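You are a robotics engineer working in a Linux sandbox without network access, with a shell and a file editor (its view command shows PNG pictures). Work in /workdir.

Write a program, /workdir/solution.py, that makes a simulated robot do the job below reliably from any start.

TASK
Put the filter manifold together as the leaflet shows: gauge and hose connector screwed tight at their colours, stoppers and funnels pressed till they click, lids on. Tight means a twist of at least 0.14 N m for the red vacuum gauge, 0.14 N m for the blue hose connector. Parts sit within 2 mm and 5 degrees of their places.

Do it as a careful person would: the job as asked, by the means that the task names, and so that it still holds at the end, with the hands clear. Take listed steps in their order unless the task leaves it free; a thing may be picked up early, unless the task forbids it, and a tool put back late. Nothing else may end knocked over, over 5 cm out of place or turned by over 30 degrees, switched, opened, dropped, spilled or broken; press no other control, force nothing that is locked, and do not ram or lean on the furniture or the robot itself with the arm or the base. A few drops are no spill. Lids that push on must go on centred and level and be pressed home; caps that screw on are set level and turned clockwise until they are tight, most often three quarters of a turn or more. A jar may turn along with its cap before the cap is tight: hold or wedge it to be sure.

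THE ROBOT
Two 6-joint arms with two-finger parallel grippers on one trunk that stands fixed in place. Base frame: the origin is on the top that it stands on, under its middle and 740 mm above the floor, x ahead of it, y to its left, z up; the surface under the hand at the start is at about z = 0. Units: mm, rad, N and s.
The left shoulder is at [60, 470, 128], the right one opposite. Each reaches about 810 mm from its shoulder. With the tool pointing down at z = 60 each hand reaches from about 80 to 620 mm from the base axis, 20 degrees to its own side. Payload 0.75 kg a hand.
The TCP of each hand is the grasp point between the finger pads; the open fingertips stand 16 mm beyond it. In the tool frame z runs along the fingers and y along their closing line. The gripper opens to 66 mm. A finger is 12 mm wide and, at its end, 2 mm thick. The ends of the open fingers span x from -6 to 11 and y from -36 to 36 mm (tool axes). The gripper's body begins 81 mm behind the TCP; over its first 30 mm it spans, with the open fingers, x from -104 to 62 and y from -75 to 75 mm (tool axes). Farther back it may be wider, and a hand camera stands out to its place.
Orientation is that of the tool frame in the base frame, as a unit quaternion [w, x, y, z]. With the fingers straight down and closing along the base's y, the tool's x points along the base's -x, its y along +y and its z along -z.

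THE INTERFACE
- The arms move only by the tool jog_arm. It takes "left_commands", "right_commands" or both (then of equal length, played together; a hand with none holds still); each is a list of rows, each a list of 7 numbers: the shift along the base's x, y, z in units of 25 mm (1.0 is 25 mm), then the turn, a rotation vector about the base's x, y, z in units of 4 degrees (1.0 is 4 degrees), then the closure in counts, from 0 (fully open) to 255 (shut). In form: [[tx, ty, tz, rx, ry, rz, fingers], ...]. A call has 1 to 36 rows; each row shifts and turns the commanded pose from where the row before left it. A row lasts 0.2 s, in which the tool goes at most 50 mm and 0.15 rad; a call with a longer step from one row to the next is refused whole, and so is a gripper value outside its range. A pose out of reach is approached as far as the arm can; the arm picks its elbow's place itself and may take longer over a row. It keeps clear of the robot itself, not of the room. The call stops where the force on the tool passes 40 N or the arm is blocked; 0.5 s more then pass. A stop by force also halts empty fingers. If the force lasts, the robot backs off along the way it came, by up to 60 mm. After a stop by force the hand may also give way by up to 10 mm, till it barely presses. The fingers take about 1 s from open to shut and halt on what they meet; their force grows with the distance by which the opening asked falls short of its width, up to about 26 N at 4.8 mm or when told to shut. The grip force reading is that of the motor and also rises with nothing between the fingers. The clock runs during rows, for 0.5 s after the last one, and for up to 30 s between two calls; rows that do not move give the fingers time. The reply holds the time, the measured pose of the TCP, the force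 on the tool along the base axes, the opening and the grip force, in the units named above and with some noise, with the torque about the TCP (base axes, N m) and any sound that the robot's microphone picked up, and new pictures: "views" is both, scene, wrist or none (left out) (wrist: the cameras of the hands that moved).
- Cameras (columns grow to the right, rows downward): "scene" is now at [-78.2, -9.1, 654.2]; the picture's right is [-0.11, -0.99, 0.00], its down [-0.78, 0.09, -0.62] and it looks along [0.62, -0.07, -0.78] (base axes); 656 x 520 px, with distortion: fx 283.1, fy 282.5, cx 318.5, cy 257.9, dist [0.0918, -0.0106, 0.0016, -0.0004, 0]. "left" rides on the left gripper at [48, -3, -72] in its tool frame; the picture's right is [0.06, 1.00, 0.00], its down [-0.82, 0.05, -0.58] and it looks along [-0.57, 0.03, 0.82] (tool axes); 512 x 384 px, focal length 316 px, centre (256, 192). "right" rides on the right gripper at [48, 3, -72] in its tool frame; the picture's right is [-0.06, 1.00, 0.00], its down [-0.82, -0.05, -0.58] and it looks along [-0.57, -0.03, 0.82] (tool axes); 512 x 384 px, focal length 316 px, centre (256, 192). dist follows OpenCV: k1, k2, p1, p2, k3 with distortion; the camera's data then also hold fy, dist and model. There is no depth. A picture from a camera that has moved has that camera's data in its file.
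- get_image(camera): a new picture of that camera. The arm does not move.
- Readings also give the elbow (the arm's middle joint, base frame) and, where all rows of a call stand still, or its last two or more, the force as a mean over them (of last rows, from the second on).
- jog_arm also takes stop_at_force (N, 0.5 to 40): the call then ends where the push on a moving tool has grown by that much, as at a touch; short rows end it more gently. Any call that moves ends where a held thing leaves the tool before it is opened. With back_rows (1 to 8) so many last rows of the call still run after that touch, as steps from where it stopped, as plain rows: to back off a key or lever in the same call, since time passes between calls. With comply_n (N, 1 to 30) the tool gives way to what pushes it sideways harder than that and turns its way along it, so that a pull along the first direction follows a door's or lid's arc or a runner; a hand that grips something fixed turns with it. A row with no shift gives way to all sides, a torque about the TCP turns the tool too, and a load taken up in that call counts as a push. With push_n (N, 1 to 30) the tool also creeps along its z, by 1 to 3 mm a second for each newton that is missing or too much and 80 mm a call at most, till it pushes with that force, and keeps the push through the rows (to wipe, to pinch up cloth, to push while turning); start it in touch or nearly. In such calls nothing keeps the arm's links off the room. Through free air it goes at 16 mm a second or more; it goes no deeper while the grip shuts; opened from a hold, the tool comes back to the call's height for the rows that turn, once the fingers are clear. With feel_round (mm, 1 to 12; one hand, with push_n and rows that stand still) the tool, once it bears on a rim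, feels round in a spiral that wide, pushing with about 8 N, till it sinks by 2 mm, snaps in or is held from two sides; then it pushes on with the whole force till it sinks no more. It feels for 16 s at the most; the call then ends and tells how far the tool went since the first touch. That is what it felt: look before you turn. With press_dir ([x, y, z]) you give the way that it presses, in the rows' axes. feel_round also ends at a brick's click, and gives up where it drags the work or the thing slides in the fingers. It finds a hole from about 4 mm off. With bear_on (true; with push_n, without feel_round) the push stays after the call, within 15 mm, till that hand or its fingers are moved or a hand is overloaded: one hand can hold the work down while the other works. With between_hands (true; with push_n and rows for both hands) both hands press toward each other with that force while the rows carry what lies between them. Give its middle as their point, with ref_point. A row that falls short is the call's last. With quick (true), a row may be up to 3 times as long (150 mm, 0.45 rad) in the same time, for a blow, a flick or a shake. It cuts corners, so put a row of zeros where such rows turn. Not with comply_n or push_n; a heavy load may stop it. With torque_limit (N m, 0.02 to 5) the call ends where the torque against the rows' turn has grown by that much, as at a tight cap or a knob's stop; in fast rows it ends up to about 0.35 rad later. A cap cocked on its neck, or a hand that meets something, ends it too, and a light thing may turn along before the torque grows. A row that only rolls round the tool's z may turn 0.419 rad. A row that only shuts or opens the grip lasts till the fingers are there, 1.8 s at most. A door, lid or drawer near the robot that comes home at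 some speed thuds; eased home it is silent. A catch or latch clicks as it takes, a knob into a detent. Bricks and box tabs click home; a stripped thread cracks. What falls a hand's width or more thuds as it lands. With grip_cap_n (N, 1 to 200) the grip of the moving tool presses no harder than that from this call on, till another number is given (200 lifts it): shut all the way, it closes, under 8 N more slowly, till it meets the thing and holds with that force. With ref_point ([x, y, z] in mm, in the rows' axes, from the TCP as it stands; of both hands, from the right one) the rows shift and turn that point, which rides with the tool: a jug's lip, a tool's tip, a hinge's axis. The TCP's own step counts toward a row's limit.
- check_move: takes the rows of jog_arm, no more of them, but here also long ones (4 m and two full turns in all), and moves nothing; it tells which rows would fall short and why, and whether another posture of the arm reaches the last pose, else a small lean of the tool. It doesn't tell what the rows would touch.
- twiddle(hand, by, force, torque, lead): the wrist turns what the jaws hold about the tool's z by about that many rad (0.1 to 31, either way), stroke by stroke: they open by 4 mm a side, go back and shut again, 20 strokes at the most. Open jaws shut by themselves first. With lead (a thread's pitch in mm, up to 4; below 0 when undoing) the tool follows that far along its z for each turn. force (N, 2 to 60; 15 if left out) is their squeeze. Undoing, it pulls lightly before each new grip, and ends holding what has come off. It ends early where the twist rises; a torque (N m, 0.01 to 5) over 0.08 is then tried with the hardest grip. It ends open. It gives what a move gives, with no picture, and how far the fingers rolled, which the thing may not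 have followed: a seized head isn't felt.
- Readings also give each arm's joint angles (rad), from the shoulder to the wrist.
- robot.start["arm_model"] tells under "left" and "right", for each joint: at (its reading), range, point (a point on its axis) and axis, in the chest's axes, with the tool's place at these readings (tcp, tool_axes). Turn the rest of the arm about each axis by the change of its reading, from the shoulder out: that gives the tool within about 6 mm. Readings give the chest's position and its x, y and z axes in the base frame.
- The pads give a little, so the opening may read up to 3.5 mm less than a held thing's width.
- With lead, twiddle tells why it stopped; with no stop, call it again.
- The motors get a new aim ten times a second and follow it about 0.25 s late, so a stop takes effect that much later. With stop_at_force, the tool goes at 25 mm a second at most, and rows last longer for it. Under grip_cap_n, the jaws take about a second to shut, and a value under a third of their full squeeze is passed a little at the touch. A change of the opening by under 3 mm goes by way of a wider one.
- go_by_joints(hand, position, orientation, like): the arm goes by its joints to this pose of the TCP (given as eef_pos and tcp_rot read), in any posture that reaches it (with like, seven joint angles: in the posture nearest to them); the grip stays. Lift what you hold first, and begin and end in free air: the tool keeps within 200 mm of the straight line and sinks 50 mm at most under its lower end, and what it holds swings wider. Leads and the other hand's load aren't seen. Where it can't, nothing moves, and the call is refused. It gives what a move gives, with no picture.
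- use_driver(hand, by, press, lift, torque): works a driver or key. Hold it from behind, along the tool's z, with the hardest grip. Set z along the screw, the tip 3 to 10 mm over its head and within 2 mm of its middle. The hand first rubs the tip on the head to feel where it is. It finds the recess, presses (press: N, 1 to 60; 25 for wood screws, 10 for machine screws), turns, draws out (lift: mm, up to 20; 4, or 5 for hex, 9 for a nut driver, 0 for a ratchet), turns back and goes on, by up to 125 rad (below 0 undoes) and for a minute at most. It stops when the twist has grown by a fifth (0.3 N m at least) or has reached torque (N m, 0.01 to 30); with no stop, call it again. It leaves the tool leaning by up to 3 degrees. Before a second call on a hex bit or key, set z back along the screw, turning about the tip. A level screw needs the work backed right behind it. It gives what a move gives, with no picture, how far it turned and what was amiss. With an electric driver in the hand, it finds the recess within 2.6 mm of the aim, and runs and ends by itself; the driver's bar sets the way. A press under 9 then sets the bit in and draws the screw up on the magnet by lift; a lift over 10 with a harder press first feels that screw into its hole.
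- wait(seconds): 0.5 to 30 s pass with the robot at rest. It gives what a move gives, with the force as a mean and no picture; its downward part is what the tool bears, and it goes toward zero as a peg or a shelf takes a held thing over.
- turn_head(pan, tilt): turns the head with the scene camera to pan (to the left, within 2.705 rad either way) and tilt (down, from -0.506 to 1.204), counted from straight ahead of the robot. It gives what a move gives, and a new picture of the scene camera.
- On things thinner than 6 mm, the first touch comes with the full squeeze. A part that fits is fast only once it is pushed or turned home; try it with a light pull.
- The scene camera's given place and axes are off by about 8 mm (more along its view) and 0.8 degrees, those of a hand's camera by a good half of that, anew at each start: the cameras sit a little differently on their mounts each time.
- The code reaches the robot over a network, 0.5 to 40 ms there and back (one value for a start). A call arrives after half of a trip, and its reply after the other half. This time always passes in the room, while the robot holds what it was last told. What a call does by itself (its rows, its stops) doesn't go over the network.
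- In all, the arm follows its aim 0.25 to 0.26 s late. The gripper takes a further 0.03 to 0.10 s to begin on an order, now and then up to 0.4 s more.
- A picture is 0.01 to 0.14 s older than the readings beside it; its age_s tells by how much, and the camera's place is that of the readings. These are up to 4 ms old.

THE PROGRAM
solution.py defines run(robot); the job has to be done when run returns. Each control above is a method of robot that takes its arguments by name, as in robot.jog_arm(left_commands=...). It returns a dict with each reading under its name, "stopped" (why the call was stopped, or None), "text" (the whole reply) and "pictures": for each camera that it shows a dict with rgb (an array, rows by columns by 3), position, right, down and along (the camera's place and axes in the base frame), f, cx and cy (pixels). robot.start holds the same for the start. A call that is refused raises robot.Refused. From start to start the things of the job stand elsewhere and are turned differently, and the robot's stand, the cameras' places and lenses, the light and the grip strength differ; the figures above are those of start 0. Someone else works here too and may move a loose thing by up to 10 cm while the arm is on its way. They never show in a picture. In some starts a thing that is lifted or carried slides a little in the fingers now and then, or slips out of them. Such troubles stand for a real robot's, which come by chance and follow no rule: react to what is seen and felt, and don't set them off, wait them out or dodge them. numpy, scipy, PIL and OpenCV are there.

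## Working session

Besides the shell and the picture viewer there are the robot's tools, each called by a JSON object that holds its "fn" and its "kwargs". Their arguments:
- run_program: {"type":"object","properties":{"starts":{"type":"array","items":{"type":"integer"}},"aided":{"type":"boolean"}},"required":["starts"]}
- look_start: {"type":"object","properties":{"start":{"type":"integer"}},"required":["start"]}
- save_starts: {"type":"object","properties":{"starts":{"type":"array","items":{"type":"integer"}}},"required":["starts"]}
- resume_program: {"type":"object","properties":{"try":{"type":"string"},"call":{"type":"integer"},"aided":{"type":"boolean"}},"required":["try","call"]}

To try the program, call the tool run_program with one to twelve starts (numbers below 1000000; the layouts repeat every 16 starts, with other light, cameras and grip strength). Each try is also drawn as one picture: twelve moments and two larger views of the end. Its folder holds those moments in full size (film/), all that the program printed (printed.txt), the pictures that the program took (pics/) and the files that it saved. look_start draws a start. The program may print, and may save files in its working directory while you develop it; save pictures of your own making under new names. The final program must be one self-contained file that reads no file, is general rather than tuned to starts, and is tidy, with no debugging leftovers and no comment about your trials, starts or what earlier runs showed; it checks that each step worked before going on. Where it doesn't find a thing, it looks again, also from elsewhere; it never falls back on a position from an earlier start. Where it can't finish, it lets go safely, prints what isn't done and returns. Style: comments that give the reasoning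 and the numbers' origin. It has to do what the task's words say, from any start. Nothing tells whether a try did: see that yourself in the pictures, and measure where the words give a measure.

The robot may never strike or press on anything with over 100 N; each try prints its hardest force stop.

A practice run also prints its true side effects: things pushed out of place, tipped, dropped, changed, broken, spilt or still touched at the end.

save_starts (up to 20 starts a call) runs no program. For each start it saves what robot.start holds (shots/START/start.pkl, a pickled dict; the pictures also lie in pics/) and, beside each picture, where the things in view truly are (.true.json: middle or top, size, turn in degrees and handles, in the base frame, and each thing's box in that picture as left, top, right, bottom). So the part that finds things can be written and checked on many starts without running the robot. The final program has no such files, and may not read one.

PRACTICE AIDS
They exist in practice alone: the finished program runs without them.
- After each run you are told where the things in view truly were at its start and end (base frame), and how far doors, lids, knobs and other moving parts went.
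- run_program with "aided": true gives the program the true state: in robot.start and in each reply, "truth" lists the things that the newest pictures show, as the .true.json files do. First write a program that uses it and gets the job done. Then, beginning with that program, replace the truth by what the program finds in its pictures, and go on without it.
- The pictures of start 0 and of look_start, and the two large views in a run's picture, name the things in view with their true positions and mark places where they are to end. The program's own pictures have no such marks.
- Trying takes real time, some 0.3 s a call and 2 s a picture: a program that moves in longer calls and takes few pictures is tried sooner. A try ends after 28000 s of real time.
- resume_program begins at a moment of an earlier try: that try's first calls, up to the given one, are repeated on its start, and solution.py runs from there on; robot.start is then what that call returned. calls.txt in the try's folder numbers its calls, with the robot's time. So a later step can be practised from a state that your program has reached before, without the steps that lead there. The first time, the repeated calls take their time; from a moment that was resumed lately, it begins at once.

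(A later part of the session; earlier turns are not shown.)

```bash
cd /workdir; cat dev/src/25_parts.py dev/src/35_finding.py
```

```text
# ---------------------------------------------------------------- the parts

# The diameter that is gripped, where that is on the axis, and how far the fingertips go past it.
Grip = namedtuple("Grip", "width height depth")
# top, bottom: the grip for fitting it, and the one for when it lies upside down.
# seat: the height of its bottom over the table when it is home; entry: how much higher it first meets its seat.
# push: the force reading that shows it to be down; latches: how many must have clicked in its stack by then.
# leans: in degrees, how it lies when it has fallen over; bulk: cylinders (radius, from z, to z) that hold it.
# marks: its coloured pieces (tint, from z, to z, the share of their picture that surely shows the tint).
Kind = namedtuple("Kind", "top bottom seat entry push latches leans bulk marks")
KINDS = dict(                                      # in the leaflet's order
    gauge=Kind(Grip(42, 33, 6), Grip(17.4, 14, 3), 52.7, 9.3, 8, 0, (90, 55),
               [(9, 0, 22), (21, 22, 42)], [("red", 23, 42, .03)]),
    connector=Kind(Grip(25.6, 18, 5), Grip(25.6, 14, 4), 52.5, 9.5, 8, 0, (90, 70, 110),
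                   [(5, 0, 50), (13, 10, 25)], [("blue", 10, 25, .85), ("amber", 0, 9, .3)]),
    stopper=Kind(Grip(36, 22, 3.5), Grip(29.1, 6, 3.5), 61.7, 13, 9, 1, (75,),
                 [(15, 0, 15), (18, 15, 25)], [("blue", 0, 25, .8)]),
    base=Kind(Grip(52, 45, 6), Grip(9.8, 12, 6), 60.7, 26.5, 9, 0, (60,),
              [(5, 0, 25), (18, 25, 34), (26, 34, 50.5)], [("white", 0, 51, .1)]),
    frit=Kind(Grip(44, 7.5, 2.5), None, 106.5, 5, 7, 0, (), [(22, 0, 9)], [("white", 0, 9, .3)]),
    funnel=Kind(Grip(57.6, 66, 6), Grip(60, 7, 5), 103.5, 8, 9, 2, (90,), [(30, 0, 78)], [("amber", 0, 78, .25)]),
    lid=Kind(Grip(15.8, 18.5, 5), Grip(60, 7, 4), 174.2, 6.8, 9, 2, (145,),
             [(30, 0, 9.5), (8, 9, 25)], [("dark", 10, 25, .5)]))
SEATS = dict({kind: CUP_X for kind in KINDS}, gauge=(-PORT_X,), connector=(PORT_X,))
THREADED = dict(gauge=31, connector=18)           # where they are gripped for screwing
OVERTURNED = rad(125)                             # fingers that are tilted more against its axis hold its bottom


def grip_of(kind, tilt):
    return KINDS[kind].bottom if abs(tilt) > OVERTURNED else KINDS[kind].top


class Part:
    """A part and its pose: in the base frame if loose, in the tool's if held, in the manifold's if fitted."""

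    def __init__(self, kind, T, cov=None):
        self.kind, self.pose, self.cov = kind, T, cov

    def model(self, T=None):
        return [(SHAPES[self.kind], self.pose if T is None else T)]

    def middle(self):
        return apply(self.pose, KINDS[self.kind].top.height * UP)

    def tilt(self):
        """Of the fingers that hold it, against its axis."""
        return angle(self.pose[:3, 2], -UP)

    def doubt(self, shift, turn):
        return doubt(shift, turn, self.middle() - self.pose[:3, 3])


def lying(kind, place, lean, turn):
    """The pose of a part that rests at a place, with its axis leaning toward the compass direction `turn`."""
    R = rot(0, 0, turn) @ rot(0, lean, 0)
    middle = np.mean(KINDS[kind].marks[0][1:3]) * R[:, 2]          # of its main colour, by which it is found
    return pose(np.r_[(place - middle)[:2], place[2] - (SHAPES[kind].points @ R[2]).min()], R)


# ---------------------------------------------------------------- finding things by colour

CELL = 3.0                                        # the table's top within the arms' reach, as a grid
TABLE = np.stack(np.meshgrid(np.arange(-30, 750, CELL), np.arange(-690, 690, CELL), 0.0, indexing="ij"), -1)[:, :, 0]
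# For each tint: the height and radius of the patch that a part shows of it, and the least score that counts.
PATCHES = dict(red=(30, 18, .15), blue=(20, 13, .15), amber=(40, 36, .3), dark=(22, 7, .45), white=(30, 20, .35))


def ramp(x, low, high):
    return np.clip((x - low) / (high - low), 0, 1)


@functools.lru_cache(4)
def tints(view):
    """For each colour that things are told by: how well each pixel suits it, from 0 to 1.

    Light and cameras differ, so colours are taken as ratios to the wooden table, which is the warmer
    half of the light pixels on its top. Against it stoppers are 1.1 bluer in ln(red / blue), funnels
    0.5 warmer, and white parts 0.28 brighter in ln(blue).
    """
    logs = np.log(view.image + 5)
    top = view.at(logs, view.project(TABLE[35:190:3, 80:-80:3].reshape(-1, 3)))
    warm = top[:, 0] - top[:, 2]
    light = (top[:, 1] > 4.2) & (abs(warm) < 0.4)
    wood = np.median(top[light & (warm >= np.median(warm[light]))], 0) if light.sum() > 20 else np.log([169, 160, 143])
    r, g, b = (logs - wood).transpose(2, 0, 1)
    lit = ramp(g, -2.2, -1.8)                      # black has no colour
    return dict(blue=ramp(b - r, 0.6, 0.85) * lit, red=ramp(r - g, 0.3, 0.5) * lit,
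                amber=ramp(r - b, 0.15, 0.3) * ramp(g - b, 0.08, 0.2) * lit,
                white=ramp(b, 0.05, 0.18) * ramp(b - r, 0.45, 0.3), dark=ramp(g, -0.6, -1.1),
                wood=ramp(abs(r - b), 0.14, 0.08) * ramp(g, -0.45, -0.3))


def from_above(view, image, height):
    """An image as seen from straight above, for things at this height."""
    return view.at(image, view.project(TABLE + height * UP)).astype(np.float32)


def disc_mean(image, radius):
    size = 2 * int(round(radius / CELL)) + 1
    disc = cv2.getStructuringElement(cv2.MORPH_ELLIPSE, (size, size)).astype(np.float32)
    return cv2.filter2D(image, -1, disc / disc.sum())


def peaks(score, radius, least):
    """Scores and grid places of the local maxima, best first."""
    size = 2 * int(radius / CELL) + 1
    score = cv2.GaussianBlur(score, (0, 0), 1.0)
    found = np.argwhere((score == cv2.dilate(score, np.ones((size, size), np.uint8))) & (score > least))
    return sorted(((float(score[i, j]), (i, j)) for i, j in found), reverse=True)


def spots(view, tint, height, radius, least):
    """Round patches of a tint with little of it around them: their scores and places."""
    image = from_above(view, tint, height)
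    score = (disc_mean(image, radius) - disc_mean(image, 2 * radius)) * 4 / 3       # the disc less the ring
    return [(s, TABLE[cell] + height * UP) for s, cell in peaks(score, 20, least)]


def find_manifold(view):
    """Five dark things in a row, the feet and the cups' holes, give guesses; the outline decides."""
    dark = tints(view)["dark"]
    low, high = from_above(view, dark, 15), from_above(view, dark, 70)
    foot, beside, hole = disc_mean(low, 3), disc_mean(low, 9), disc_mean(high, 9) - disc_mean(high, 27)
    turns, scores = rad(np.arange(0, 180, 4)), []
    for turn in turns:
        def there(image, x, y):
            return np.roll(image, -(rot(0, 0, turn)[:2, :2] @ (x, y) / CELL).round().astype(int), (0, 1))
        feet = [np.mean([there(foot, s * 156, y) - there(beside, s * 190, y) for y in (-45, -25, 25, 45)], 0)
                for s in (-1, 1)]
        holes = [there(hole, x, 0) for x in CUP_X]
        scores.append(sum(feet) + np.minimum(*feet) + sum(holes) + np.min(holes, 0))
    guesses = [pose(TABLE[cell], rot(0, 0, turns[np.argmax([s[cell] for s in scores])]))
               for _, cell in peaks(np.max(scores, 0), 20, 0.3)[:5]]
    fits = [view.fit(MANIFOLD, T, doubt((8, 8, 8), (0.015, 0.015, 0.05))) for T in guesses]
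    return max(fits, key=lambda fit: fit.quality, default=None)


def find_board(view):
    """The board with the leaflet, which stands at the back of the table and faces the robot."""
    poses = [pose((x, y, 0), rot(0, 0, turn)) for x in range(400, 701, 50) for y in range(-300, 301, 50)
             for turn in (-0.08, 0, 0.08)]
    fits = [view.fit(BOARD, T, doubt((12, 12, 6), (0.015, 0.03, 0.04))) for T in view.likeliest(BOARD, poses, 28, 4)]
    return max(fits, key=lambda fit: fit.quality, default=None)


Piece = namedtuple("Piece", "hulls")


def colouring(view, kind, T):
    """From 0 to 1: whether the part's coloured pieces show their tints, as far as they are in sight."""
    result = 1.0
    for tint, low, high, share in KINDS[kind].marks:
        piece, rest = (view.shadow([(Piece([h for h in SHAPES[kind].hulls if (low < h[:, 2].mean() < high) == own]), T)])
                       for own in (True, False))
        seen = piece & ~rest & ~view.hidden
        if seen.sum() > 30:
            result *= min(tints(view)[tint][seen].mean() / share, 1)
    return result


def credit(view, kind, fit):
    """How sure it is that a part is where it was expected. Colour counts less here: the hand shades what is near."""
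    return fit.quality * (0.6 + 0.4 * colouring(view, kind, fit.pose))


def shows_side(view, T):
    """Whether a frit at T shows its shaded side. Its outline alone also suits the rim of an empty base."""
    turns = bearing(apply(inv(T), view.pose[:3, 3])) + np.linspace(-0.7, 0.7, 9)
    side, top = (view.at(view.image, view.project(apply(T, [rot(0, 0, turn) @ point for turn in turns]))).mean()
                 for point in ((22, 0, 6.8), (12, 0, 9)))
    return side < 0.75 * top                      # half as bright with a frit, as bright without


def identify(views, kind, place):
    """The likeliest pose of a part that rests near this place, and a score. One view alone leaves its lean in doubt."""
    model, best = [(SHAPES[kind], pose())], (0.0, None)
    ground = place * (1, 1, 0) + (9 if kind == "frit" else 3) * UP   # table or 6 mm tray; frits lie on 12 mm posts
    # Leans in degrees, headings to try, guesses to keep, doubt in the lean, and a handicap for being less likely.
    ways = (((0,), 1, 1, 0.008, 0), ((13,), 6, 2, 0.08, 0.04), (KINDS[kind].leans, 24, 3, 0.08, 0.02),
            ((180,) * (kind != "frit"), 1, 1, 0.03, 0.15))
    for (first, second), (leans, headings, keep, slack, handicap) in itertools.product((views, views[::-1]), ways):
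        poses = [lying(kind, ground, rad(lean), 2 * np.pi * k / headings) for lean in leans for k in range(headings)]
        for T in first.likeliest(model, poses, 30, keep):
            part = Part(kind, T)
            fit = first.fit(model, T, part.doubt((3, 3, 5), slack))
            fits = [fit := view.fit(model, fit.pose, fit.cov + part.doubt(1.2, 0.008)) for view in (second, first)]
            score = np.mean([f.quality * colouring(v, kind, f.pose) for v, f in zip((second, first), fits)]) - handicap
            best = max(best, (score, Part(kind, fit.pose, fit.cov)), key=lambda b: b[0])
    return best
```

```bash
cd /workdir; cat dev/src/60_bench.py
```

```text
# ---------------------------------------------------------------- the bench

class Trouble(Exception):
    """A step did not work, and is worth another try."""


class Failure(Exception):
    """The job can't be finished."""


GLANCES = ((0, 0.85), (0.4, 0.8), (-0.4, 0.8), (0, 1.1))          # the head's pan and tilt; the first shows all
TALLEST = 90                                      # of the loose things: a funnel that leans on a tray's edge


class Bench:
    """What is known of the table, and the means to get about over it and look."""

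    def __init__(self, robot):
        self.robot = robot
        self.sounds = []                          # what the microphone has picked up
        self.arms = [Arm(robot, side, self.sounds) for side in ("left", "right")]
        self.calibration = Calibration(self.arms)
        self.loose, self.fitted, self.load = [], {}, None
        self.busy = None                          # the arm that is out of its parking place
        self.other_hand = []                      # the solids of a hand that offers a part to the busy one
        self.goal, self.shunned = None, []        # the latest (arm, posture) gone to, and those that led to trouble
        self.searches, self.board = 0, None
        self.bare = np.zeros(TABLE.shape[:2])     # how far the bare table extends round each place
        self.furniture = cylinders(pose(), [(3000, -100, 0), (60, 0, 40), (30, 0, 700)])     # table, head's pole
        for arm in self.arms:                     # the robot keeps its hands some 25 mm off its own shoulders
            self.furniture += cylinders(pose(arm.shoulder * (1, 1, 0)), [(105, 0, 25), (65 + 23, 0, 160)])

    # ---- getting about

    def solids(self, *but):
        rows, M = self.furniture + self.other_hand, self.calibration.manifold
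        if M is not None:
            for x, radius, top in [(x, 18, 75) for x in CUP_X] + [(-PORT_X, 11, 62), (PORT_X, 11, 62)]:
                rows += cylinders(M @ pose((x, 0, 0)), [(radius, 30, top)])
            along = M @ pose(R=rot(0, np.pi / 2, 0))
            rows += cylinders(shifted(along, 30 * UP), [(12.5, -150, 150)])
            rows += cylinders(shifted(along, -10 * UP), [(63, -161, -152), (63, 152, 161)])
        for part, T in [(p, p.pose) for p in self.loose] + [(p, M @ p.pose) for p in self.fitted.values()]:
            if part not in but:
                rows += cylinders(T, KINDS[part.kind].bulk)
        return np.array(rows)

    def clearance(self, arm, q, opening, solids, load=None):
        """The least distance from the hand, the forearm and the load (a part in the tool frame) to the solids."""
        rows = balls(arm, q, opening)
        # Holders and hoses aren't modelled. They are up to 31 mm high, and only the fingers may go among them.
        body = rows[2 * len(FINGER_BALLS):]
        cells = ((body[:, :2] - TABLE[0, 0, :2]) / CELL).astype(int).clip(0, np.array(self.bare.shape) - 1)
        overhead = body[:, 2] - body[:, 3] - np.where(self.bare[tuple(cells.T)] > body[:, 3] + 15, 5, 31)
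        if load is not None:
            rim = apply(arm.true(q)[0] @ load.pose, SHAPES[load.kind].points[::3])
            rows = np.r_[rows, np.c_[rim, np.zeros(len(rim))]]
        return min((distances(rows[:, :3], solids) - rows[:, 3]).min(), overhead.min())

    def effort(self, arm, qs):
        """The cost of working in these postures. After a trouble, some other way is preferred."""
        return max(map(strain, qs)) + 3 * sum(a is arm and abs(qs - q).max(1).min() < 0.2 for a, q in self.shunned)

    def raised(self, arm, q, height):
        """The posture q lifted to a height, and drawn in toward the shoulder as far as reach demands."""
        T = arm.true(q)[0]
        inward = unit((arm.shoulder - T[:3, 3]) * (1, 1, 0))
        for pull in (0, 20, 45, 80, 120, -30, -70):
            up = arm.solve(shifted(T, max(height - T[2, 3], 0) * UP + pull * inward))
            if up is not None and abs(up - q).max() < 1.2:
                return up
        return q

    def travel(self, arm, q, **options):
        """Goes to a posture by the lowest way that keeps clear of everything known."""
        if q is None:
            raise Trouble("a place is out of reach")
        if self.busy not in (None, arm):
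            self.park(self.busy)
        self.busy, self.goal = arm, (arm, q)
        solids = self.solids()

        def room(posture):
            return self.clearance(arm, posture, arm.width, solids, self.load)
        # Under way the arm sags and cuts corners, hence 22 mm; at either end it may be as near as it has to.
        ends = [(arm.true(end)[0][:3, 3], room(end) - 1) for end in (arm.q, q)]
        # A long way leads over anything that may have been put there meanwhile.
        hanging = max(TIP_Z, self.load.pose[2, 3] if self.load else 0)
        lowest = (TALLEST + 20 + hanging) * (norm((ends[0][0] - ends[1][0])[:2]) > 110)
        best = (-np.inf, None)
        for height in [lowest] + [h for h in (90, 130, 170, 210, 260, 310) if h > lowest]:
            corners = [arm.q, self.raised(arm, arm.q, height), self.raised(arm, q, height), q]
            way = [p for a, b in zip(corners, corners[1:]) if abs(b - a).max() > 1e-6
                   for p in np.linspace(a, b, int(max(abs(b - a) / (.06, .06, .09, .12, .12, .13))) + 2)[1:]] or [q]
            spare = min(room(p) - min(22, *[r + 0.3 * norm(arm.true(p)[0][:3, 3] - end) for end, r in ends])
                        for p in way)
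            best = max(best, (spare, way), key=lambda b: b[0])
            if spare >= 0:
                break
        note("  travel", arm.side, "height %.0f spare %.0f" % (height, best[0]))
        arm.move(best[1], **options)

    def park(self, arm):
        """Folds the arm away to its own side, out of the head camera's view and the other arm's way."""
        turn = arm.sign * rad(35)
        self.busy = arm
        self.travel(arm, arm.solve(pose(arm.shoulder + rot(0, 0, turn) @ (290, 0, 100), hand_axes(turn, 0))))
        self.busy = None

    def nearest_arm(self, point):
        return min(self.arms, key=lambda arm: norm(arm.shoulder - point) - 80 * (arm is self.busy))

    def look_from(self, arm, point, distance, turn=0, tilt=0):
        """Moves the camera to see a point between the fingers, as near to this turn and tilt (degrees) as it can."""
        sight = apply(arm.mount, distance * unit(np.array([0, -0.15, 1])))
        options, solids = [], self.solids()
        for a, b in itertools.product(range(-120, 121, 20), range(-30, 51, 10)):
            R = hand_axes(bearing(point - arm.shoulder) + rad(a), rad(b))
            q = arm.solve(pose(point - R @ sight, R))
            if q is not None:
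                options.append((self.effort(arm, [q]) + ((a - turn) / 28) ** 2 + ((b - tilt) / 12) ** 2, q))

        def penalty(q):
            line = np.linspace(point, apply(arm.true(q)[0], arm.mount[:3, 3]), 11)[3:]
            room = self.clearance(arm, q, arm.width, np.r_[solids, cylinders(pose(), [(3000, 0, TALLEST)])], self.load)
            return crowding(room, 30, 15) + 6 * ramp(distances(line, solids).min(), 18, 0)
        q = best_of(options, penalty)[1]
        if q is None:
            return None
        if self.load is None:
            arm.spread(OPEN)
        self.travel(arm, q, rest=2, views="wrist")
        return arm.view()

    def head_view(self, pan, tilt):
        if self.busy:
            self.park(self.busy)
        picture = self.robot.turn_head(pan=pan, tilt=tilt)["pictures"]["scene"]
        view = View(picture, camera_pose(picture) @ self.calibration.head)
        if (pan, tilt) == GLANCES[0]:
            wood = disc_mean(from_above(view, tints(view)["wood"], 0), 6) > 0.5
            self.bare = cv2.distanceTransform(np.pad(wood, 1).astype(np.uint8), cv2.DIST_L2, 5)[1:-1, 1:-1] * CELL
        return view

    # ---- measuring

    def assembly(self, but=None):
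        return MANIFOLD + [s for part in self.fitted.values() if part is not but for s in part.model()]

    def screened(self, arm, but=None, manifold=True):
        """The hand camera's view, told what may stand in the way of the thing looked for."""
        view = arm.view()
        view.screens = [s for p in self.loose if p is not but for s in p.model()]
        if manifold:
            view.screens += moved(self.assembly(but), self.calibration.manifold)
        if self.load is not None:
            view.hidden |= view.shadow(self.load.model(arm.tool() @ self.load.pose), 4)
        return view

    def see_manifold(self, arm, but=None):
        """The manifold's pose as it seems from here, which is what counts for this hand; None if it doesn't show."""
        view = self.screened(arm, manifold=False)
        if but is not None:
            view.screens += moved(but.model(), self.calibration.manifold)
        note("VIEW", view, arm.side, "manifold", self.calibration.manifold, self.assembly(but) and list(self.fitted))
        fit = self.calibration.see_manifold(view, self.assembly(but), arm)
        note("  manifold", fit and "q %.2f n %d" % fit[2:], fit and gap(fit.pose, self.calibration.manifold) * DEG,
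             self.calibration.manifold[:2, 3])
        # The fit was made from the camera's pose as it was known before this picture.
        return None if fit is None else arm.tool() @ arm.mount @ inv(view.pose) @ fit.pose

    def see_part(self, arm, part, shift, turn):
        """Refines a loose part's pose, which may be off by so much."""
        view = self.screened(arm, part)
        fit = view.fit(part.model(pose()), part.pose, part.cov + part.doubt(shift, turn))
        note("  part", part.kind, "q %.2f n %d" % fit[2:], "colour %.2f" % colouring(view, part.kind, fit.pose),
             gap(fit.pose, part.pose) * DEG, "at", fit.pose[:3, 3])
        if credit(view, part.kind, fit) < 0.4:
            return False
        part.pose, part.cov = fit.pose, fit.cov
        return True

    def see_load(self, arm):
        """Measures how the part sits in the fingers. It can slide and swing along them, but hardly across."""
        view, tool, load = arm.view(), arm.tool(), self.load
        turned = np.kron(np.eye(2), tool[:3, :3])
        fits = [view.fit(load.model(pose()), tool @ load.pose,
                         turned @ load.doubt(k * np.array([1.5, .6, 1.5]), k * np.array([.03, .06, .03])) @ turned.T)
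                for k in (1, 3)]
        fit = fits[fits[1].quality > fits[0].quality + 0.05]       # a big slide has to be plain to see
        note("  load", ["%.2f" % f.quality for f in fits], "mid", Part(load.kind, inv(tool) @ fit.pose).middle(),
             "slid", Part(load.kind, inv(tool) @ fit.pose).middle() - load.middle(), "axis",
             (inv(tool) @ fit.pose)[:3, 2] * 57.3, "w", arm.width)
        if fit.quality < 0.37:
            return False
        load.pose = inv(tool) @ fit.pose
        return True

    # ---- getting to know the room

    def find(self, finder, name):
        for glance in GLANCES:
            view = self.head_view(*glance)
            fit = finder(view)
            note("find", name, fit and (fit.quality, fit.pose[:3, 3]))
            if fit and fit.quality > 0.52:
                return view, fit.pose
        raise Trouble("the %s is not to be seen" % name)

    def calibrate(self, arm):
        """Pictures of the manifold from different sides show the joints' zero errors and the camera's mount.

        Returns the evidence that the ports' colours are the way round that the model has them.
        """
        fingers_seen = manifold_seen = evidence = 0
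        for along, distance, turn, tilt in ((0, 300, 0, 0), (-70, 250, 70, 10), (70, 250, -70, 10), (0, 230, 0, 35),
                                            (-90, 220, -30, -15), (90, 220, 30, -15), (0, 260, 40, 25)):
            if self.look_from(arm, apply(self.calibration.manifold, (along, 0, 40)), distance, turn, tilt):
                if fingers_seen < 2:
                    fingers_seen += bool(self.calibration.see_fingers(arm))
                M = self.see_manifold(arm)
                if M is not None:
                    manifold_seen += 1
                    view = arm.view()
                    for side in (-1, 1):
                        port = view.shadow([(PORT, M @ pose((side * PORT_X, 0, 0)))]) & ~view.hidden
                        evidence += side * (tints(view)["blue"] - tints(view)["red"])[port].sum()
        note("calibrated", arm.side, fingers_seen, manifold_seen, evidence, arm.offsets * 1e3)
        if manifold_seen < 4:
            raise Trouble("the manifold does not show in the %s hand's camera" % arm.side)
        return evidence

    def survey(self):
        """Finds the manifold and the furniture, and calibrates the cameras and the arms."""
        view, M = self.find(find_manifold, "manifold")
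        self.calibration.put_manifold(M, 25, 0.05)
        self.calibration.see_manifold(view, MANIFOLD)
        self.board = board = flattened(self.find(find_board, "leaflet")[1])
        # Thick rollers stand for the board, with 10 mm to spare. The wall is 205 mm behind its foot.
        for along in range(0, 301, 50):
            self.furniture += cylinders(board @ BOARD[0][1] @ pose((90, 0, along), rot(np.pi / 2, 0, 0)),
                                        [(100, -222, 222)])
        self.furniture += cylinders(board @ pose(R=rot(0, np.pi / 2, 0)), [(3000, 205, 1000)])
        evidence = sum(self.calibrate(arm) for arm in self.arms)
        if abs(evidence) < 100:                   # a port's band covers some 200 pixels in each picture
            raise Trouble("the ports' colours do not show")
        if evidence < 0:
            self.calibration.manifold = self.calibration.manifold @ pose(R=rot(0, 0, np.pi))

    def find_manifold_again(self):
        """For when it has been moved. It can't have turned far, so its ends are still known."""
        def finder(view):
            poses = [self.calibration.manifold @ pose(R=rot(0, 0, turn)) for turn in rad(np.arange(-48, 49, 4))]
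            fits = [view.fit(self.assembly(), T, doubt((6, 6, 2), (0.005, 0.005, 0.04)))
                    for T in view.likeliest(self.assembly(), poses, 130, 4)]
            return max(fits, key=lambda fit: fit.quality, default=None)
        self.calibration.put_manifold(self.find(finder, "manifold")[1], 5, 0.02)
        middle = apply(self.calibration.manifold, 60 * UP)
        for turn in (-40, 40):
            arm = self.nearest_arm(middle)
            if self.look_from(arm, middle, 300, turn, 10):
                self.see_manifold(arm)

    # ---- finding the loose parts

    def lacking(self):
        """The kinds of which some part is not accounted for."""
        known = [part.kind for part in (*self.loose, *self.fitted.values(), self.load) if part]
        return [kind for kind in KINDS if known.count(kind) < len(SEATS[kind])]

    def explained(self, view):
        known = moved(self.assembly(), self.calibration.manifold) + [s for p in self.loose for s in p.model()]
        ahead = [(solid, T) for solid, T in known if (T[:3, 3] - view.pose[:3, 3]) @ view.pose[:3, 2] > 60]
        return view.hidden | view.shadow(ahead, 2)

    def clues(self, view, handicap=0.0):
        """Patches of the parts' colours that nothing known accounts for, as (rank, tint, place, view)."""
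        free, leaflet, clues = ~self.explained(view), view.shadow(moved(BOARD, self.board), 6), []
        for tint, patch in PATCHES.items():
            for score, place in spots(view, tints(view)[tint] * free, *patch):
                if tint == "white":               # so are the gauge's dial and the leaflet, hence these come last
                    score -= 9 + 0.5 * view.at(leaflet, view.project(place[None]))[0]
                else:                             # so are the hoses' sleeves, which lie far out
                    score -= norm(place - self.calibration.manifold[:3, 3]) / 700
                if distances(place[None], np.array(self.furniture))[0] > 3:
                    clues.append((score - handicap, tint, place, view))
        return clues

    def overviews(self):
        """The head sees the whole table; the hands see behind what stands on it."""
        yield self.head_view(*GLANCES[0])
        for arm, (reach, turn) in itertools.product(self.arms, ((520, 75), (520, 35), (250, 60), (250, 0), (520, -5))):
            view = self.look_from(arm, arm.shoulder * (1, 1, 0) + rot(0, 0, -arm.sign * rad(turn)) @ (reach, 0, 20), 340)
            if view:
                yield view
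        for glance in GLANCES[1:]:
            yield self.head_view(*glance)

    def examine(self, kinds, place):
        """Looks at a place from two sides, other ones in each search, and notes the part that is there."""
        arm, views = self.nearest_arm(place), []
        for turn in ((-35, 35), (0, 70), (-70, 0))[self.searches % 3]:
            if self.look_from(arm, place, 215, turn, 5):
                views.append(self.screened(arm))
                note("VIEW", views[-1], arm.side, "examine", kinds, place, views[-1].screens)
        if views:
            score, part = max((identify((views[0], views[-1]), kind, place) for kind in kinds), key=lambda s: s[0])
            note("examine", kinds, place, "score %.2f" % score,
                 part and (part.kind, part.pose[:3, 3].round(), round(np.degrees(angle(part.pose[:3, 2], UP)))))
            if score > 0.48 and all(norm(part.middle() - other.middle()) > 15 for other in self.loose):
                self.loose.append(part)
        return views

    def search(self, wanted):
        """Looks for all parts that are not accounted for, from more and more places till a wanted one is known."""
        for overview in itertools.chain(self.overviews(), self.overviews()):
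            clues, examined = self.clues(overview), []
            while clues:
                clues.sort(key=lambda clue: clue[0] + 0.35 * (self.nearest_arm(clue[2]) is self.busy))
                _, tint, place, view = clues.pop()
                kinds = [kind for kind in self.lacking()       # a lid that lies on its knob shows only its disc
                         if KINDS[kind].marks[0][0] == tint or (kind, tint) == ("lid", "white")]
                if (kinds and all(t != tint or norm(p - place) > 25 for t, p in examined)
                        and not view.at(self.explained(view), view.project(place[None]))[0]):
                    examined.append((tint, place))
                    for closer in self.examine(kinds, place):
                        clues += [clue for clue in self.clues(closer, 0.7) if norm(clue[2] - place) < 70]
            self.searches += 1
            if any(part.kind == wanted for part in self.loose):
                return
        raise Failure("no %s is to be found" % wanted)
```

```bash
cd /workdir; sed -n 1,270p dev/src/70_job.py
```

```text
# ---------------------------------------------------------------- the job

TURNS = rad(np.arange(0, 360, 15))
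# Tilts of the fingers against a part's axis: to stand it up, to lay it down, and to take it by its bottom.
TILTS, ACROSS, UNDER = (rad(np.r_[t, -t[t % 180 > 0]]) for t in np.split(np.arange(0, 181, 10), [8, 13]))
TIGHT = 0.14                                      # N m
LATCH_PUSH = 24                                   # N as read, at which pressing for a click ends; a latch takes 2 to 7

Move = namedtuple("Move", "arm part tilt")


class Job(Bench):
    def __init__(self, robot):
        super().__init__(robot)
        self.latched = dict.fromkeys(CUP_X + (-PORT_X, PORT_X), 0)
        self.tight, self.done = set(), set()
        self.strayed = False                       # whether a part may have gone somewhere unseen

    # ---- choosing

    def best_posture(self, arm, options, opening, solids, enough, least):
        """Of (item, the tool's poses for it), the least cost and its item."""
        costs = []
        for item, poses in options:
            qs = list(itertools.takewhile(lambda q: q is not None, map(arm.solve, poses)))
            if len(qs) == len(poses) and np.ptp(qs, axis=0).max() < 0.6:
                costs.append((self.effort(arm, qs), (item, qs)))
        cost, best = best_of(costs, lambda option: crowding(
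            min(self.clearance(arm, q, min(opening, OPEN), solids) for q in option[1]), enough, least))
        return cost, best and best[0]

    def pick_options(self, arm, part, tilt):
        """The least cost of gripping a loose part with this tilt, and the tool's pose for it in the part's frame."""
        lowest = apply(part.pose, SHAPES[part.kind].points)[:, 2].min()
        tray = cylinders(pose(part.middle() * (1, 1, 0)), [(80, -9, min(lowest, 6))])
        poses = [levelled(part.pose) @ hold(part.kind, turn, tilt) for turn in TURNS]
        options = [(inv(part.pose) @ T, (T, backed(T, 45), shifted(T, 30 * UP))) for T in poses]
        least = -3 if lowest > 45 else 1.5        # on the manifold the fingertips may have to rest on a rim
        return self.best_posture(arm, options, grip_of(part.kind, tilt).width + 14, np.r_[self.solids(part), tray],
                                 8, least)

    def place_options(self, arm, load, seat, *but):
        """The least cost of bringing a load down onto a seat, and the seat turned about its axis to suit."""
        seats = [seat @ pose(R=rot(0, 0, turn)) for turn in TURNS]
        options = [(S, (T, shifted(T, (KINDS[load.kind].entry + 40) * UP), backed(T, 40)))
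                   for S, T in zip(seats, seats @ inv(load.pose))]
        return self.best_posture(arm, options, grip_of(load.kind, load.tilt()).width + 12, self.solids(*but), 6, -3)

    def placings(self, kind, seat, tilts, *but):
        """(cost, arm, tilt) of the ways to set a part down. A slanted hand reaches farther but is less sure."""
        return [(self.place_options(arm, Part(kind, inv(hold(kind, 0, tilt))), seat, *but)[0]
                 + ((abs(tilt) - angle(seat[:3, 2], UP)) / 0.35) ** 2, arm, tilt) for arm in self.arms for tilt in tilts]

    def best_move(self, parts, placings):
        """The cheapest way to take up one of these parts for one of these placings."""
        return best_of([(cost, Move(arm, part, tilt)) for cost, arm, tilt in placings for part in parts],
                       lambda move: self.pick_options(*move)[0])

    def free_places(self):
        """A few places on the bare table, as near to both arms as may be."""
        self.head_view(*GLANCES[0])
        bare = TABLE[::5, ::5][self.bare[::5, ::5] > 45]
        bare = bare[distances(bare + 25 * UP, self.solids()[1:]) > 70]
        places = []
        for place in sorted(bare, key=lambda p: max(norm(p - arm.shoulder) for arm in self.arms)):
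            if len(places) < 6 and all(norm(place - other) > 85 for other in places):
                places.append(place)
        return places

    def plan(self, parts, seat):
        """The next move, and where on the table it ends if the part had better be gripped anew on its way."""
        kind = parts[0].kind
        placings = self.placings(kind, seat, TILTS, *parts)
        best = (*self.best_move(parts, placings), None)
        note("plan direct %.1f" % best[0], best[1] and (best[1].arm.side, best[1].part.pose[:3, 3].round(), round(np.degrees(best[1].tilt))))
        overturned = [part for part in parts if angle(part.pose[:3, 2], UP) > OVERTURNED]
        if best[0] > 7 and overturned != parts:
            places = self.free_places()
            # Upright; or else lying the right way round for an arm to stand it up. Each has its toll.
            rests = [(lying(kind, place, 0, 0), TILTS, 3) for place in places]
            rests += [(lying(kind, place, rad(lean), turn), ACROSS, 6) for place in places for turn in TURNS[::3]
                      for lean in KINDS[kind].leans[:1] if best[0] > 12]
            onward = [(toll + self.best_move([Part(kind, rest)], placings)[0], rest, tilts) for rest, tilts, toll in rests]
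            for later, rest, tilts in sorted(onward, key=lambda way: way[0]):
                if later < best[0] - 0.5:
                    cost, move = self.best_move(parts, self.placings(kind, rest, tilts, *parts))
                    note("plan by", rest[:3, 3], "%.1f + %.1f" % (cost, later), move and (move.arm.side, round(np.degrees(move.tilt))))
                    best = min(best, (cost + later, move, rest), key=lambda b: b[0])
        if best[1] is None and KINDS[kind].bottom:
            grips = [((np.pi - abs(tilt)) ** 2, arm, tilt) for arm in self.arms for tilt in UNDER]
            best = (*self.best_move(parts, grips), None)
        if best[1] is None:
            self.loose.remove(parts[0])           # it may have been seen wrongly
            raise Trouble("no way to grip a %s" % kind)
        return best[1:]

    # ---- handling

    def close_in(self, arm, T):
        """Takes the open hand the last 18 mm along its fingers. It never backs up, which would unsettle the joints."""
        for distance in (9, 4, 0.5):
            if (inv(arm.tool()) @ T)[2, 3] > distance + 0.7:
                arm.creep(backed(T, distance))
        note("  closed in", gap(T, arm.tool()) * DEG, arm.force)

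    def holds(self, arm, width):
        return -6 < arm.width - width < 3         # the pads give by up to 3.5 mm

    def pick(self, arm, part, tilt):
        grip, width = self.pick_options(arm, part, tilt)[1], grip_of(part.kind, tilt).width
        note("pick", part.kind, arm.side, "tilt %.0f" % np.degrees(tilt))
        if grip is None:
            raise Trouble("no way to grip the %s" % part.kind)
        arm.spread(width + 14)
        self.travel(arm, arm.solve(backed(part.pose @ grip, 45)), rest=2, views="wrist")
        seen = self.see_part(arm, part, 2, 0.03)
        if seen:
            arm.glide(backed(part.pose @ grip, 18), speed=20, rest=2, views="wrist")
            seen = self.see_part(arm, part, 1, 0.015)
        self.loose.remove(part)                   # from here on it is either in the hand or must be found again
        if not seen:
            raise Trouble("the %s is not where it was" % part.kind)
        self.close_in(arm, part.pose @ grip)
        arm.grip(0)
        note("  gripped", arm.width)
        if not self.holds(arm, width):
            raise Trouble("the fingers missed the %s" % part.kind)
        self.load = Part(part.kind, inv(grip))

    def lift(self, arm):
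        arm.glide(shifted(arm.tool(), 30 * UP), speed=12, rest=2, views="wrist")
        self.see_load(arm)

    def offer(self, giver, q):
        """Notes a hand that holds its load out for the other one as an obstacle, and returns the load as a part."""
        self.other_hand = [np.r_[ball[:3], UP, ball[3], ball[3]] for ball in balls(giver, q, giver.width)]
        part = Part(self.load.kind, giver.true(q)[0] @ self.load.pose)
        part.cov = part.doubt(3, 0.02)            # as far as the two arms' calibrations may differ
        return part

    def turn_over(self, giver, seat):
        """Passes a load that is held by its bottom to the other hand, high over the table and top first."""
        taker, load, solids = self.arms[giver is self.arms[0]], self.load, self.solids()
        _, _, tilt = min(self.placings(load.kind, seat, TILTS[abs(TILTS) < 0.6]),
                         key=lambda way: (way[1] is not taker, way[0]))
        options = []
        for x, y, turn, lean, spin in itertools.product((230, 330), (-100, 0, 100), (60, 90, 120), (60, 90), TURNS[::2]):
            R = rot(0, 0, taker.sign * rad(turn)) @ rot(0, rad(lean), 0) @ rot(0, 0, spin)
            qs = [giver.solve(backed(pose((x, y, 310), R) @ inv(load.pose), back)) for back in (0, 60)]
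            if all(q is not None for q in qs):
                options.append((self.effort(giver, qs), qs[0]))
        q = best_of(options, lambda q: self.pick_options(taker, self.offer(giver, q), tilt)[0]
                    + crowding(self.clearance(giver, q, giver.width, solids, load), 30, 20))[1]
        self.other_hand = []
        self.travel(giver, q, rest=2, views="wrist")
        self.see_load(giver)
        part = self.offer(giver, giver.q)
        self.loose, self.load, self.busy = self.loose + [part], None, None
        try:
            self.pick(taker, part, tilt)
        except (Trouble, Jolt):
            self.withdraw(taker, park=True)
            self.loose, self.load, self.busy = [p for p in self.loose if p is not part], load, giver
            raise
        finally:
            self.other_hand = []
        load = self.load
        self.withdraw(giver, park=True)
        self.load, self.busy = load, taker

    def lower(self, arm, seat, entry, push, floor, clicked=lambda: False):
        """Lowers the load in short steps onto a seat, with which it must be lined up from `entry` mm above.

        It ends at the height `floor`, at a click, or when the force reading has grown to `push`. Returns the height.
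        """
        T, point, guided = seat @ inv(self.load.pose), self.load.pose[:3, 3], False
        idle = 4.5                                # what friction alone reads on the way down; more in some postures
        for _ in range(45):
            miss = arm.miss(T, point)[0]
            height = -miss[2]
            if height > entry + 3:
                idle = max(idle, min(arm.force[2], 9))
            force = arm.force[2] - idle + 4.5
            note("    lower", -miss * DEG, arm.force, self.sounds)
            # A step errs by about 1 mm, which is more than some seats allow. So it waits for a good one.
            astray = norm(miss[:2]) > 1.1 and entry - 1.5 < height < entry + 6
            if clicked() or height < floor and not astray or force > (push if height < entry - 3 else min(push + 2, 13)):
                break
            if force > 6.5:
                if height < entry - 3 and not guided:
                    # The seat knows best by now; steering against it would lever the stopper out of its latch.
                    T, guided = shifted(arm.tool(), -height * UP), True
                arm.lean(T, 0.5 if astray else 3.5, point)
            else:
                step = np.clip((height - entry) / 4, 0.2, 1) if astray else np.clip((height - entry - 3) / 2, 2.5, 7)
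                arm.creep(shifted(T, max(height - step, floor - 1) * UP), point)
        # Easing off a little keeps the hand from springing down when it opens; pulling would undo a latch.
        if force > 10:
            arm.lean(arm.tool(), 0.7 * (7 - force), point)
            note("    ease", -arm.miss(T, point)[0] * DEG, arm.force, self.sounds)
        return height

    def withdraw(self, arm, park=False):
        """Lets go, and backs off along the fingers."""
        self.load = None
        arm.grip(arm.width + 14)
        arm.glide(backed(arm.tool(), 60 if park else 40), speed=12)
        if park:
            self.park(arm)

    def put_down(self, arm, rest):
        """Sets the load down on the table."""
        kind, rest = self.load.kind, self.place_options(arm, self.load, rest)[1]
        if rest is None:
            raise Trouble("no way to put the %s down" % kind)
        self.travel(arm, arm.solve(shifted(rest @ inv(self.load.pose), 35 * UP)), rest=2, views="wrist")
        self.see_load(arm)
        arm.glide(shifted(rest @ inv(self.load.pose), 16 * UP), speed=10, rest=2)
        self.lower(arm, rest, 2, 7, -3)
        part = Part(kind, arm.tool() @ self.load.pose)
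        part.cov = part.doubt(2, 0.03)
        self.loose.append(part)
        self.withdraw(arm)

    def set_aside(self):
        arm = self.busy
        places = self.free_places()
        if not places:
            raise Trouble("no room on the table")
        rests = [lying(self.load.kind, place, np.pi * (self.load.tilt() > OVERTURNED), 0) for place in places]
        self.put_down(arm, min(rests, key=lambda rest: self.place_options(arm, self.load, rest)[0]))

    def seat(self, kind, x):
        return pose((x, 0, KINDS[kind].seat))

    def is_over(self, T, kind, x, within, above):
        """Whether a pose in the base frame is this near to a seat's axis, and no higher above the seat than this."""
        off = (inv(self.calibration.manifold @ self.seat(kind, x)) @ T)[:3, 3]
        return norm(off[:2]) < within and -10 < off[2] < above

    def clicks(self, x):
        """How many latches hold in the stack at x. Each snaps as it takes, and pops if it lets go."""
        self.latched[x] += self.sounds.count("snap") - self.sounds.count("pop")
        self.sounds.clear()
        return self.latched[x]

    def line_up(self, arm, x):
        """Brings the load over its seat, measuring both on the way. Returns the seat as it seems from there."""
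        kind = self.load.kind
        seat = self.place_options(arm, self.load, self.calibration.manifold @ self.seat(kind, x))[1]
        seat = inv(self.calibration.manifold) @ seat

        def above(M, height):
            return shifted(M @ seat @ inv(self.load.pose), (KINDS[kind].entry + height) * UP)
        self.travel(arm, arm.solve(above(self.calibration.manifold, 38)), rest=2, views="wrist")
        seen = self.see_load(arm)
        M = self.see_manifold(arm)
        if M is None:
            # A big load hides the manifold; from beside it, it shows if it is still there.
            over = above(self.calibration.manifold, 60)
            inward = unit((arm.shoulder - over[:3, 3]) * (1, 1, 0))
            qs = [arm.solve(shifted(over @ pose((0, side, 0)), pull * inward)) for pull in (10, 60) for side in (-70, 70)]
            for q in qs:
                if M is None and q is not None and self.clearance(arm, q, arm.width, self.solids(), self.load) > 12:
                    self.travel(arm, q, rest=2, views="wrist")
                    M = self.see_manifold(arm)
            if M is None:
                self.find_manifold_again()
                M = self.calibration.manifold
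            self.travel(arm, arm.solve(above(M, 38)), rest=2, views="wrist")
```

```bash
cd /workdir; sed -n 271,540p dev/src/70_job.py
```

```text
            self.see_load(arm)
        arm.glide(above(M, 20), speed=10, rest=2, views="wrist")
        if not (self.see_load(arm) or seen):
            raise Trouble("the %s does not show in the fingers" % kind)
        closer = self.see_manifold(arm)
        return (M if closer is None else closer) @ seat

    def insert(self, arm, x):
        """Presses the load into its seat and lets go."""
        kind, held = self.load.kind, arm.tool() @ self.load.pose
        k = KINDS[kind]
        inside = self.is_over(held, kind, x, 2.2, k.entry - 1.5) and angle(held[:3, 2], UP) < rad(4)
        if inside:                                # it only needs pressing home
            seat = pose(np.r_[held[:2, 3], k.seat], held[:3, :3])
        else:
            if self.is_over(held, kind, x, 30, k.entry + 10):
                self.lift(arm)
            seat = self.line_up(arm, x)
        wants_click = self.clicks(x) < k.latches
        # A base or a frit slides in by its weight. Held to the end, it would lever the stopper out of its latch.
        floor = dict(base=-6 if inside else 8, frit=4.3).get(kind, -6)
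        try:
            height = self.lower(arm, seat, k.entry, LATCH_PUSH if wants_click else k.push, floor,
                                lambda: wants_click and self.clicks(x) >= k.latches)
        finally:
            self.calibration.unsettle(2.5, 0.012)
        if not -5 < height < max(k.entry - 2, floor + 1.3):
            raise Trouble("the %s misses its seat" % kind)
        self.fitted[kind, x] = Part(kind, self.seat(kind, x))
        self.withdraw(arm)
        note("  released", self.sounds, self.latched[x])

    def inspect(self, kind, x):
        """Looks at a seat from the side, where height shows well. Returns the part there, in the seat's frame."""
        fitted, M = self.fitted.get((kind, x)), None
        for turn in (20, -50, 80):
            point = apply(self.calibration.manifold @ self.seat(kind, x), KINDS[kind].top.height * 0.6 * UP)
            arm = self.nearest_arm(point)
            if not self.look_from(arm, point, 200, turn * arm.sign, 25):
                continue
            M = self.see_manifold(arm, fitted)
            if M is None:
                self.calibration.unsettle(6, 0.03)
                continue
            view = self.screened(arm, fitted)
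            part = Part(kind, M @ self.seat(kind, x))
            note("VIEW", view, arm.side, "inspect", kind, part.pose, view.screens)
            # Guided by its seat, or else askew; the latter has to be plain to see.
            fits = [view.fit(part.model(pose()), shifted(part.pose, rise * UP), part.doubt(shift, lean))
                    for rise, shift, lean in ((1, (.5, .5, 2), .008), (4, 3, .1))]
            fit = fits[fits[1].quality > fits[0].quality + 0.08]
            note("inspect", kind, x, ["%.2f" % f.quality for f in fits], "colour %.2f" % colouring(view, kind, fit.pose),
                 [(inv(part.pose) @ f.pose)[:3, 3].round(1) for f in fits], ["%.1f" % np.degrees(angle(f.pose[:3, 2], UP)) for f in fits])
            if (credit(view, kind, fit) > 0.45 and fit.pose[2, 3] > part.pose[2, 3] - 2.5
                    and (kind != "frit" or shows_side(view, fit.pose))):
                return Part(kind, inv(part.pose) @ fit.pose)
        if M is None:
            self.find_manifold_again()
            raise Trouble("the manifold has moved")
        return None

    # ---- screwing

    def stroke(self, arm, kind, x, tilt):
        """The tool's poses for one clockwise stroke, 0.06 rad apart so that the torque's rise is caught in time.

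        Upright, only the wrist rolls. A port too far off for that needs a tilted hand, which swings round it.
        """
        port = pose(apply(self.calibration.manifold @ self.seat(kind, x), 2.8 * UP))
        half = 0.72 if tilt else 2.4
        return [port @ wrench_hold(kind, bearing(port[:3, 3] - arm.shoulder) + turn, tilt)
                for turn in np.arange(half, -half - 0.01, -0.06)]

    def stroke_cost(self, arm, kind, x, tilt):
        poses = self.stroke(arm, kind, x, tilt)
        qs = [arm.solve(T) for T in poses[::4] + [backed(poses[len(poses) // 2], 40)]]
        if any(q is None for q in qs):
            return np.inf
        solids = self.solids(self.fitted[kind, x])
        room = min(self.clearance(arm, q, KINDS[kind].top.width + 14, solids) for q in qs)
        return self.effort(arm, qs) / 3 + crowding(room, 5, 0) + (tilt > 0) * 2 + (tilt / 0.2) ** 2

    def tighten(self, arm, idle):
        """Rolls on in small steps; whether the twist got high enough over what free turning reads."""
        most = 0
        for _ in range(10):
            arm.send([arm.aim - (0, 0, 0, 0, 0, 0.025 * arm.sign)], rest=2)
            most = max(most, arm.twist - idle)
            note("    tighten q6 %.3f twist %.2f" % (arm.q[5], arm.twist), arm.width, self.sounds)
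            if most > 1.8 * TIGHT:                # the manifold would slide at 0.5 N m
                break
        return most > 1.25 * TIGHT                # weak fingers slip a little sooner

    def screw(self, kind, x):
        """Turns a part that rests in its port till it is tight. Home is a good three turns down."""
        options = [(self.stroke_cost(arm, kind, x, tilt), (arm, tilt))
                   for arm in self.arms for tilt in rad([0, 7, 11, 15, 20, 25])]
        cost, (arm, tilt) = min(options, key=lambda o: o[0])
        note("screw", kind, arm.side, "tilt %.0f cost %.1f" % (np.degrees(tilt), cost))
        if cost == np.inf:
            raise Trouble("no way to turn the %s" % kind)
        poses, opening = self.stroke(arm, kind, x, tilt), KINDS[kind].top.width + 14
        arm.spread(opening)
        self.travel(arm, arm.solve(backed(poses[len(poses) // 2], 40)), rest=2, views="wrist")
        self.see_manifold(arm, self.fitted[kind, x])
        poses = self.stroke(arm, kind, x, tilt)
        arm.glide(backed(poses[len(poses) // 2], 18), speed=10, rest=2)
        self.close_in(arm, poses[len(poses) // 2])
        idle = [0.06]                             # the twist that the wrist's own friction reads
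        for count in range(int(32 / (0.06 * len(poses))) + 1):
            arm.move([arm.solve(T) for T in poses[len(poses) // (1 + (count == 0)) - 1::-2]], rest=2, views="wrist")
            self.see_manifold(arm, self.fitted[kind, x])
            poses = self.stroke(arm, kind, x, tilt)
            qs = [arm.solve(T) for T in poses]
            if any(q is None for q in qs):
                raise Trouble("the port has slid out of reach")
            arm.creep(poses[0], (0, 0, 10))
            note("  stroke", count, gap(poses[0], arm.tool()) * DEG, arm.force)
            arm.grip(0)
            self.calibration.unsettle(1.5, 0.008)
            if not self.holds(arm, KINDS[kind].top.width):
                raise Trouble("the fingers missed the %s" % kind)
            try:
                arm.move([arm.q + q - qs[0] for q in qs[1:]], rest=1, torque_limit=0.12)
                stopped = arm.twist > 0.15
                idle += [arm.twist] * (not stopped)
            except Jolt:
                stopped = True
            note("    turned to %.2f twist %.2f" % (arm.q[5], arm.twist), gap(poses[-1], arm.tool()) * DEG, arm.force, arm.width, arm.reply["stopped"], self.sounds)
            tight = stopped and self.tighten(arm, np.median(idle))
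            arm.grip(opening)
            if tight:
                self.tight.add(kind)
                break
        arm.glide(backed(arm.tool(), 25), speed=12)
        arm.move([self.raised(arm, arm.q, 150)], speed=15)
        arm.anchor()

    # ---- the steps

    def fetch(self, kind, x):
        """Takes up a part for a seat; or only brings it nearer, if it has to be gripped anew."""
        parts = [part for part in self.loose if part.kind == kind]
        askew = [part for part in parts if self.is_over(part.pose, kind, x, 25, 45)]
        move, rest = self.plan(askew or parts, self.calibration.manifold @ self.seat(kind, x))
        self.pick(*move)
        if not askew or rest is not None:
            self.lift(move.arm)
        if rest is not None:
            self.put_down(move.arm, rest)

    def check(self, kind, x, cures):
        """Whether the part on this seat is home. If it is not, the cure is begun."""
        seen, k = self.inspect(kind, x), KINDS[kind]
        if seen is None:
            del self.fitted[kind, x]
            self.strayed = True
            return False
        # Of the 2 mm and 5 degrees allowed, 40 % are left for the camera's errors, unless cures have not helped.
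        lenient = next(cures) > 2
        height, share = seen.pose[2, 3], 1 if lenient else 0.6
        centred = norm(seen.pose[:2, 3]) < 2 and angle(seen.pose[:3, 2], UP) < rad(5 * share)
        if kind in ("base", "frit") and self.clicks(x) < 1:
            height -= 1.5                         # the stopper has popped up; pressing the funnel will drive it home
        note("check", self.clicks(x), k.latches)
        if kind in THREADED and centred and height < 6.5:
            if kind in self.tight and height < 2 * share:
                return True
            self.screw(kind, x)
        elif centred and height < 2 * share and (lenient or self.clicks(x) >= k.latches):
            return True
        else:
            del self.fitted[kind, x]
            seen.pose = self.calibration.manifold @ self.seat(kind, x) @ seen.pose
            seen.cov = seen.doubt(0.7, 0.01)
            self.loose.append(seen)
        return False

    def recover(self, kind, x):
        """Brings the working arm into free air, and takes stock of what it holds."""
        arm, self.strayed = self.busy, True
        if arm is None:
            return
        self.shunned.append(self.goal)
        arm.send([], rest=5)
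        if self.load is not None and not self.holds(arm, grip_of(kind, self.load.tilt()).width):
            self.load = None                      # it has slipped out
        if self.load is None:
            if self.is_over(arm.tool(), kind, x, 35, 170):      # the part may be on its seat; the next look will tell
                self.fitted[kind, x] = Part(kind, self.seat(kind, x))
                self.loose = [part for part in self.loose if not self.is_over(part.pose, kind, x, 25, 45)]
            if arm.closure == 255:
                arm.grip(arm.width + 12)
        with contextlib.suppress(Jolt):
            arm.glide(shifted(arm.tool(), 30 * UP) if self.load else backed(arm.tool(), 30), speed=10)
        arm.move([self.raised(arm, arm.q, arm.tool()[2, 3] + 20)], speed=15)
        arm.anchor()

    def advance(self, kind, x, cures):
        """Does the next thing for one seat, whatever the state of affairs. Whether its part is seen to be home."""
        note("TRY")
        seat = self.calibration.manifold @ self.seat(kind, x)
        if (kind, x) in self.fitted:
            return self.check(kind, x, cures)
        if self.load is None:
            if kind in self.lacking() and (self.strayed or all(part.kind != kind for part in self.loose)):
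                self.search(kind)
            self.strayed = False
            self.fetch(kind, x)
        elif self.load.tilt() > OVERTURNED:
            self.turn_over(self.busy, seat)
        elif self.place_options(self.busy, self.load, seat)[0] > 30:
            self.set_aside()                      # it sits oddly in the fingers, or it is the other arm's turn
        else:
            self.insert(self.busy, x)
        return False

    def fit(self, kind, x):
        """Works on one seat till its part is home. If it fails again and again, the part is gripped anew."""
        cures, self.shunned = itertools.count(1), []
        for troubles in range(12):
            try:
                if troubles:
                    self.recover(kind, x)
                    if self.load is not None and troubles % 3 == 0:
                        self.set_aside()
                if any(self.advance(kind, x, cures) for _ in range(24)):
                    self.clicks(x)
                    return
                break
            except (Trouble, Jolt, self.robot.Refused) as trouble:
                note("TROUBLE", kind, x, repr(trouble))
                print("Trying again: %s" % trouble)
        raise Failure("the %s will not go home" % kind)

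    def begin(self):
        for arm in self.arms:
            arm.anchor()
            self.park(arm)
        self.survey()

    def assemble(self):
        self.begin()
        for kind in KINDS:
            # The seat farthest from the parts comes first, since a tilted hand needs the room over the nearer ones.
            source = np.mean([part.middle() for part in self.loose if part.kind == kind] or [0 * UP], 0)
            for x in sorted(SEATS[kind], key=lambda x: -norm(apply(self.calibration.manifold, (x, 0, 0)) - source)):
                if (kind, x) not in self.done:
                    note("STEP", kind, x, "clock", (self.busy or self.arms[0]).reply["clock"])
                    self.fit(kind, x)
                    self.done.add((kind, x))

    def stand_clear(self):
        if self.load is not None:
            self.set_aside()
        if self.busy:
            self.park(self.busy)


def run(robot):
    job = Job(robot)
    for work in (job.assemble, job.stand_clear):
        try:
            work()
        except (Trouble, Failure, Jolt, robot.Refused) as trouble:
            print("Stopped:", trouble)
    left = [kind for kind in KINDS for x in SEATS[kind] if (kind, x) not in job.done]
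    print("Not done: " + ", ".join(left) if left else "The manifold is assembled.")
```

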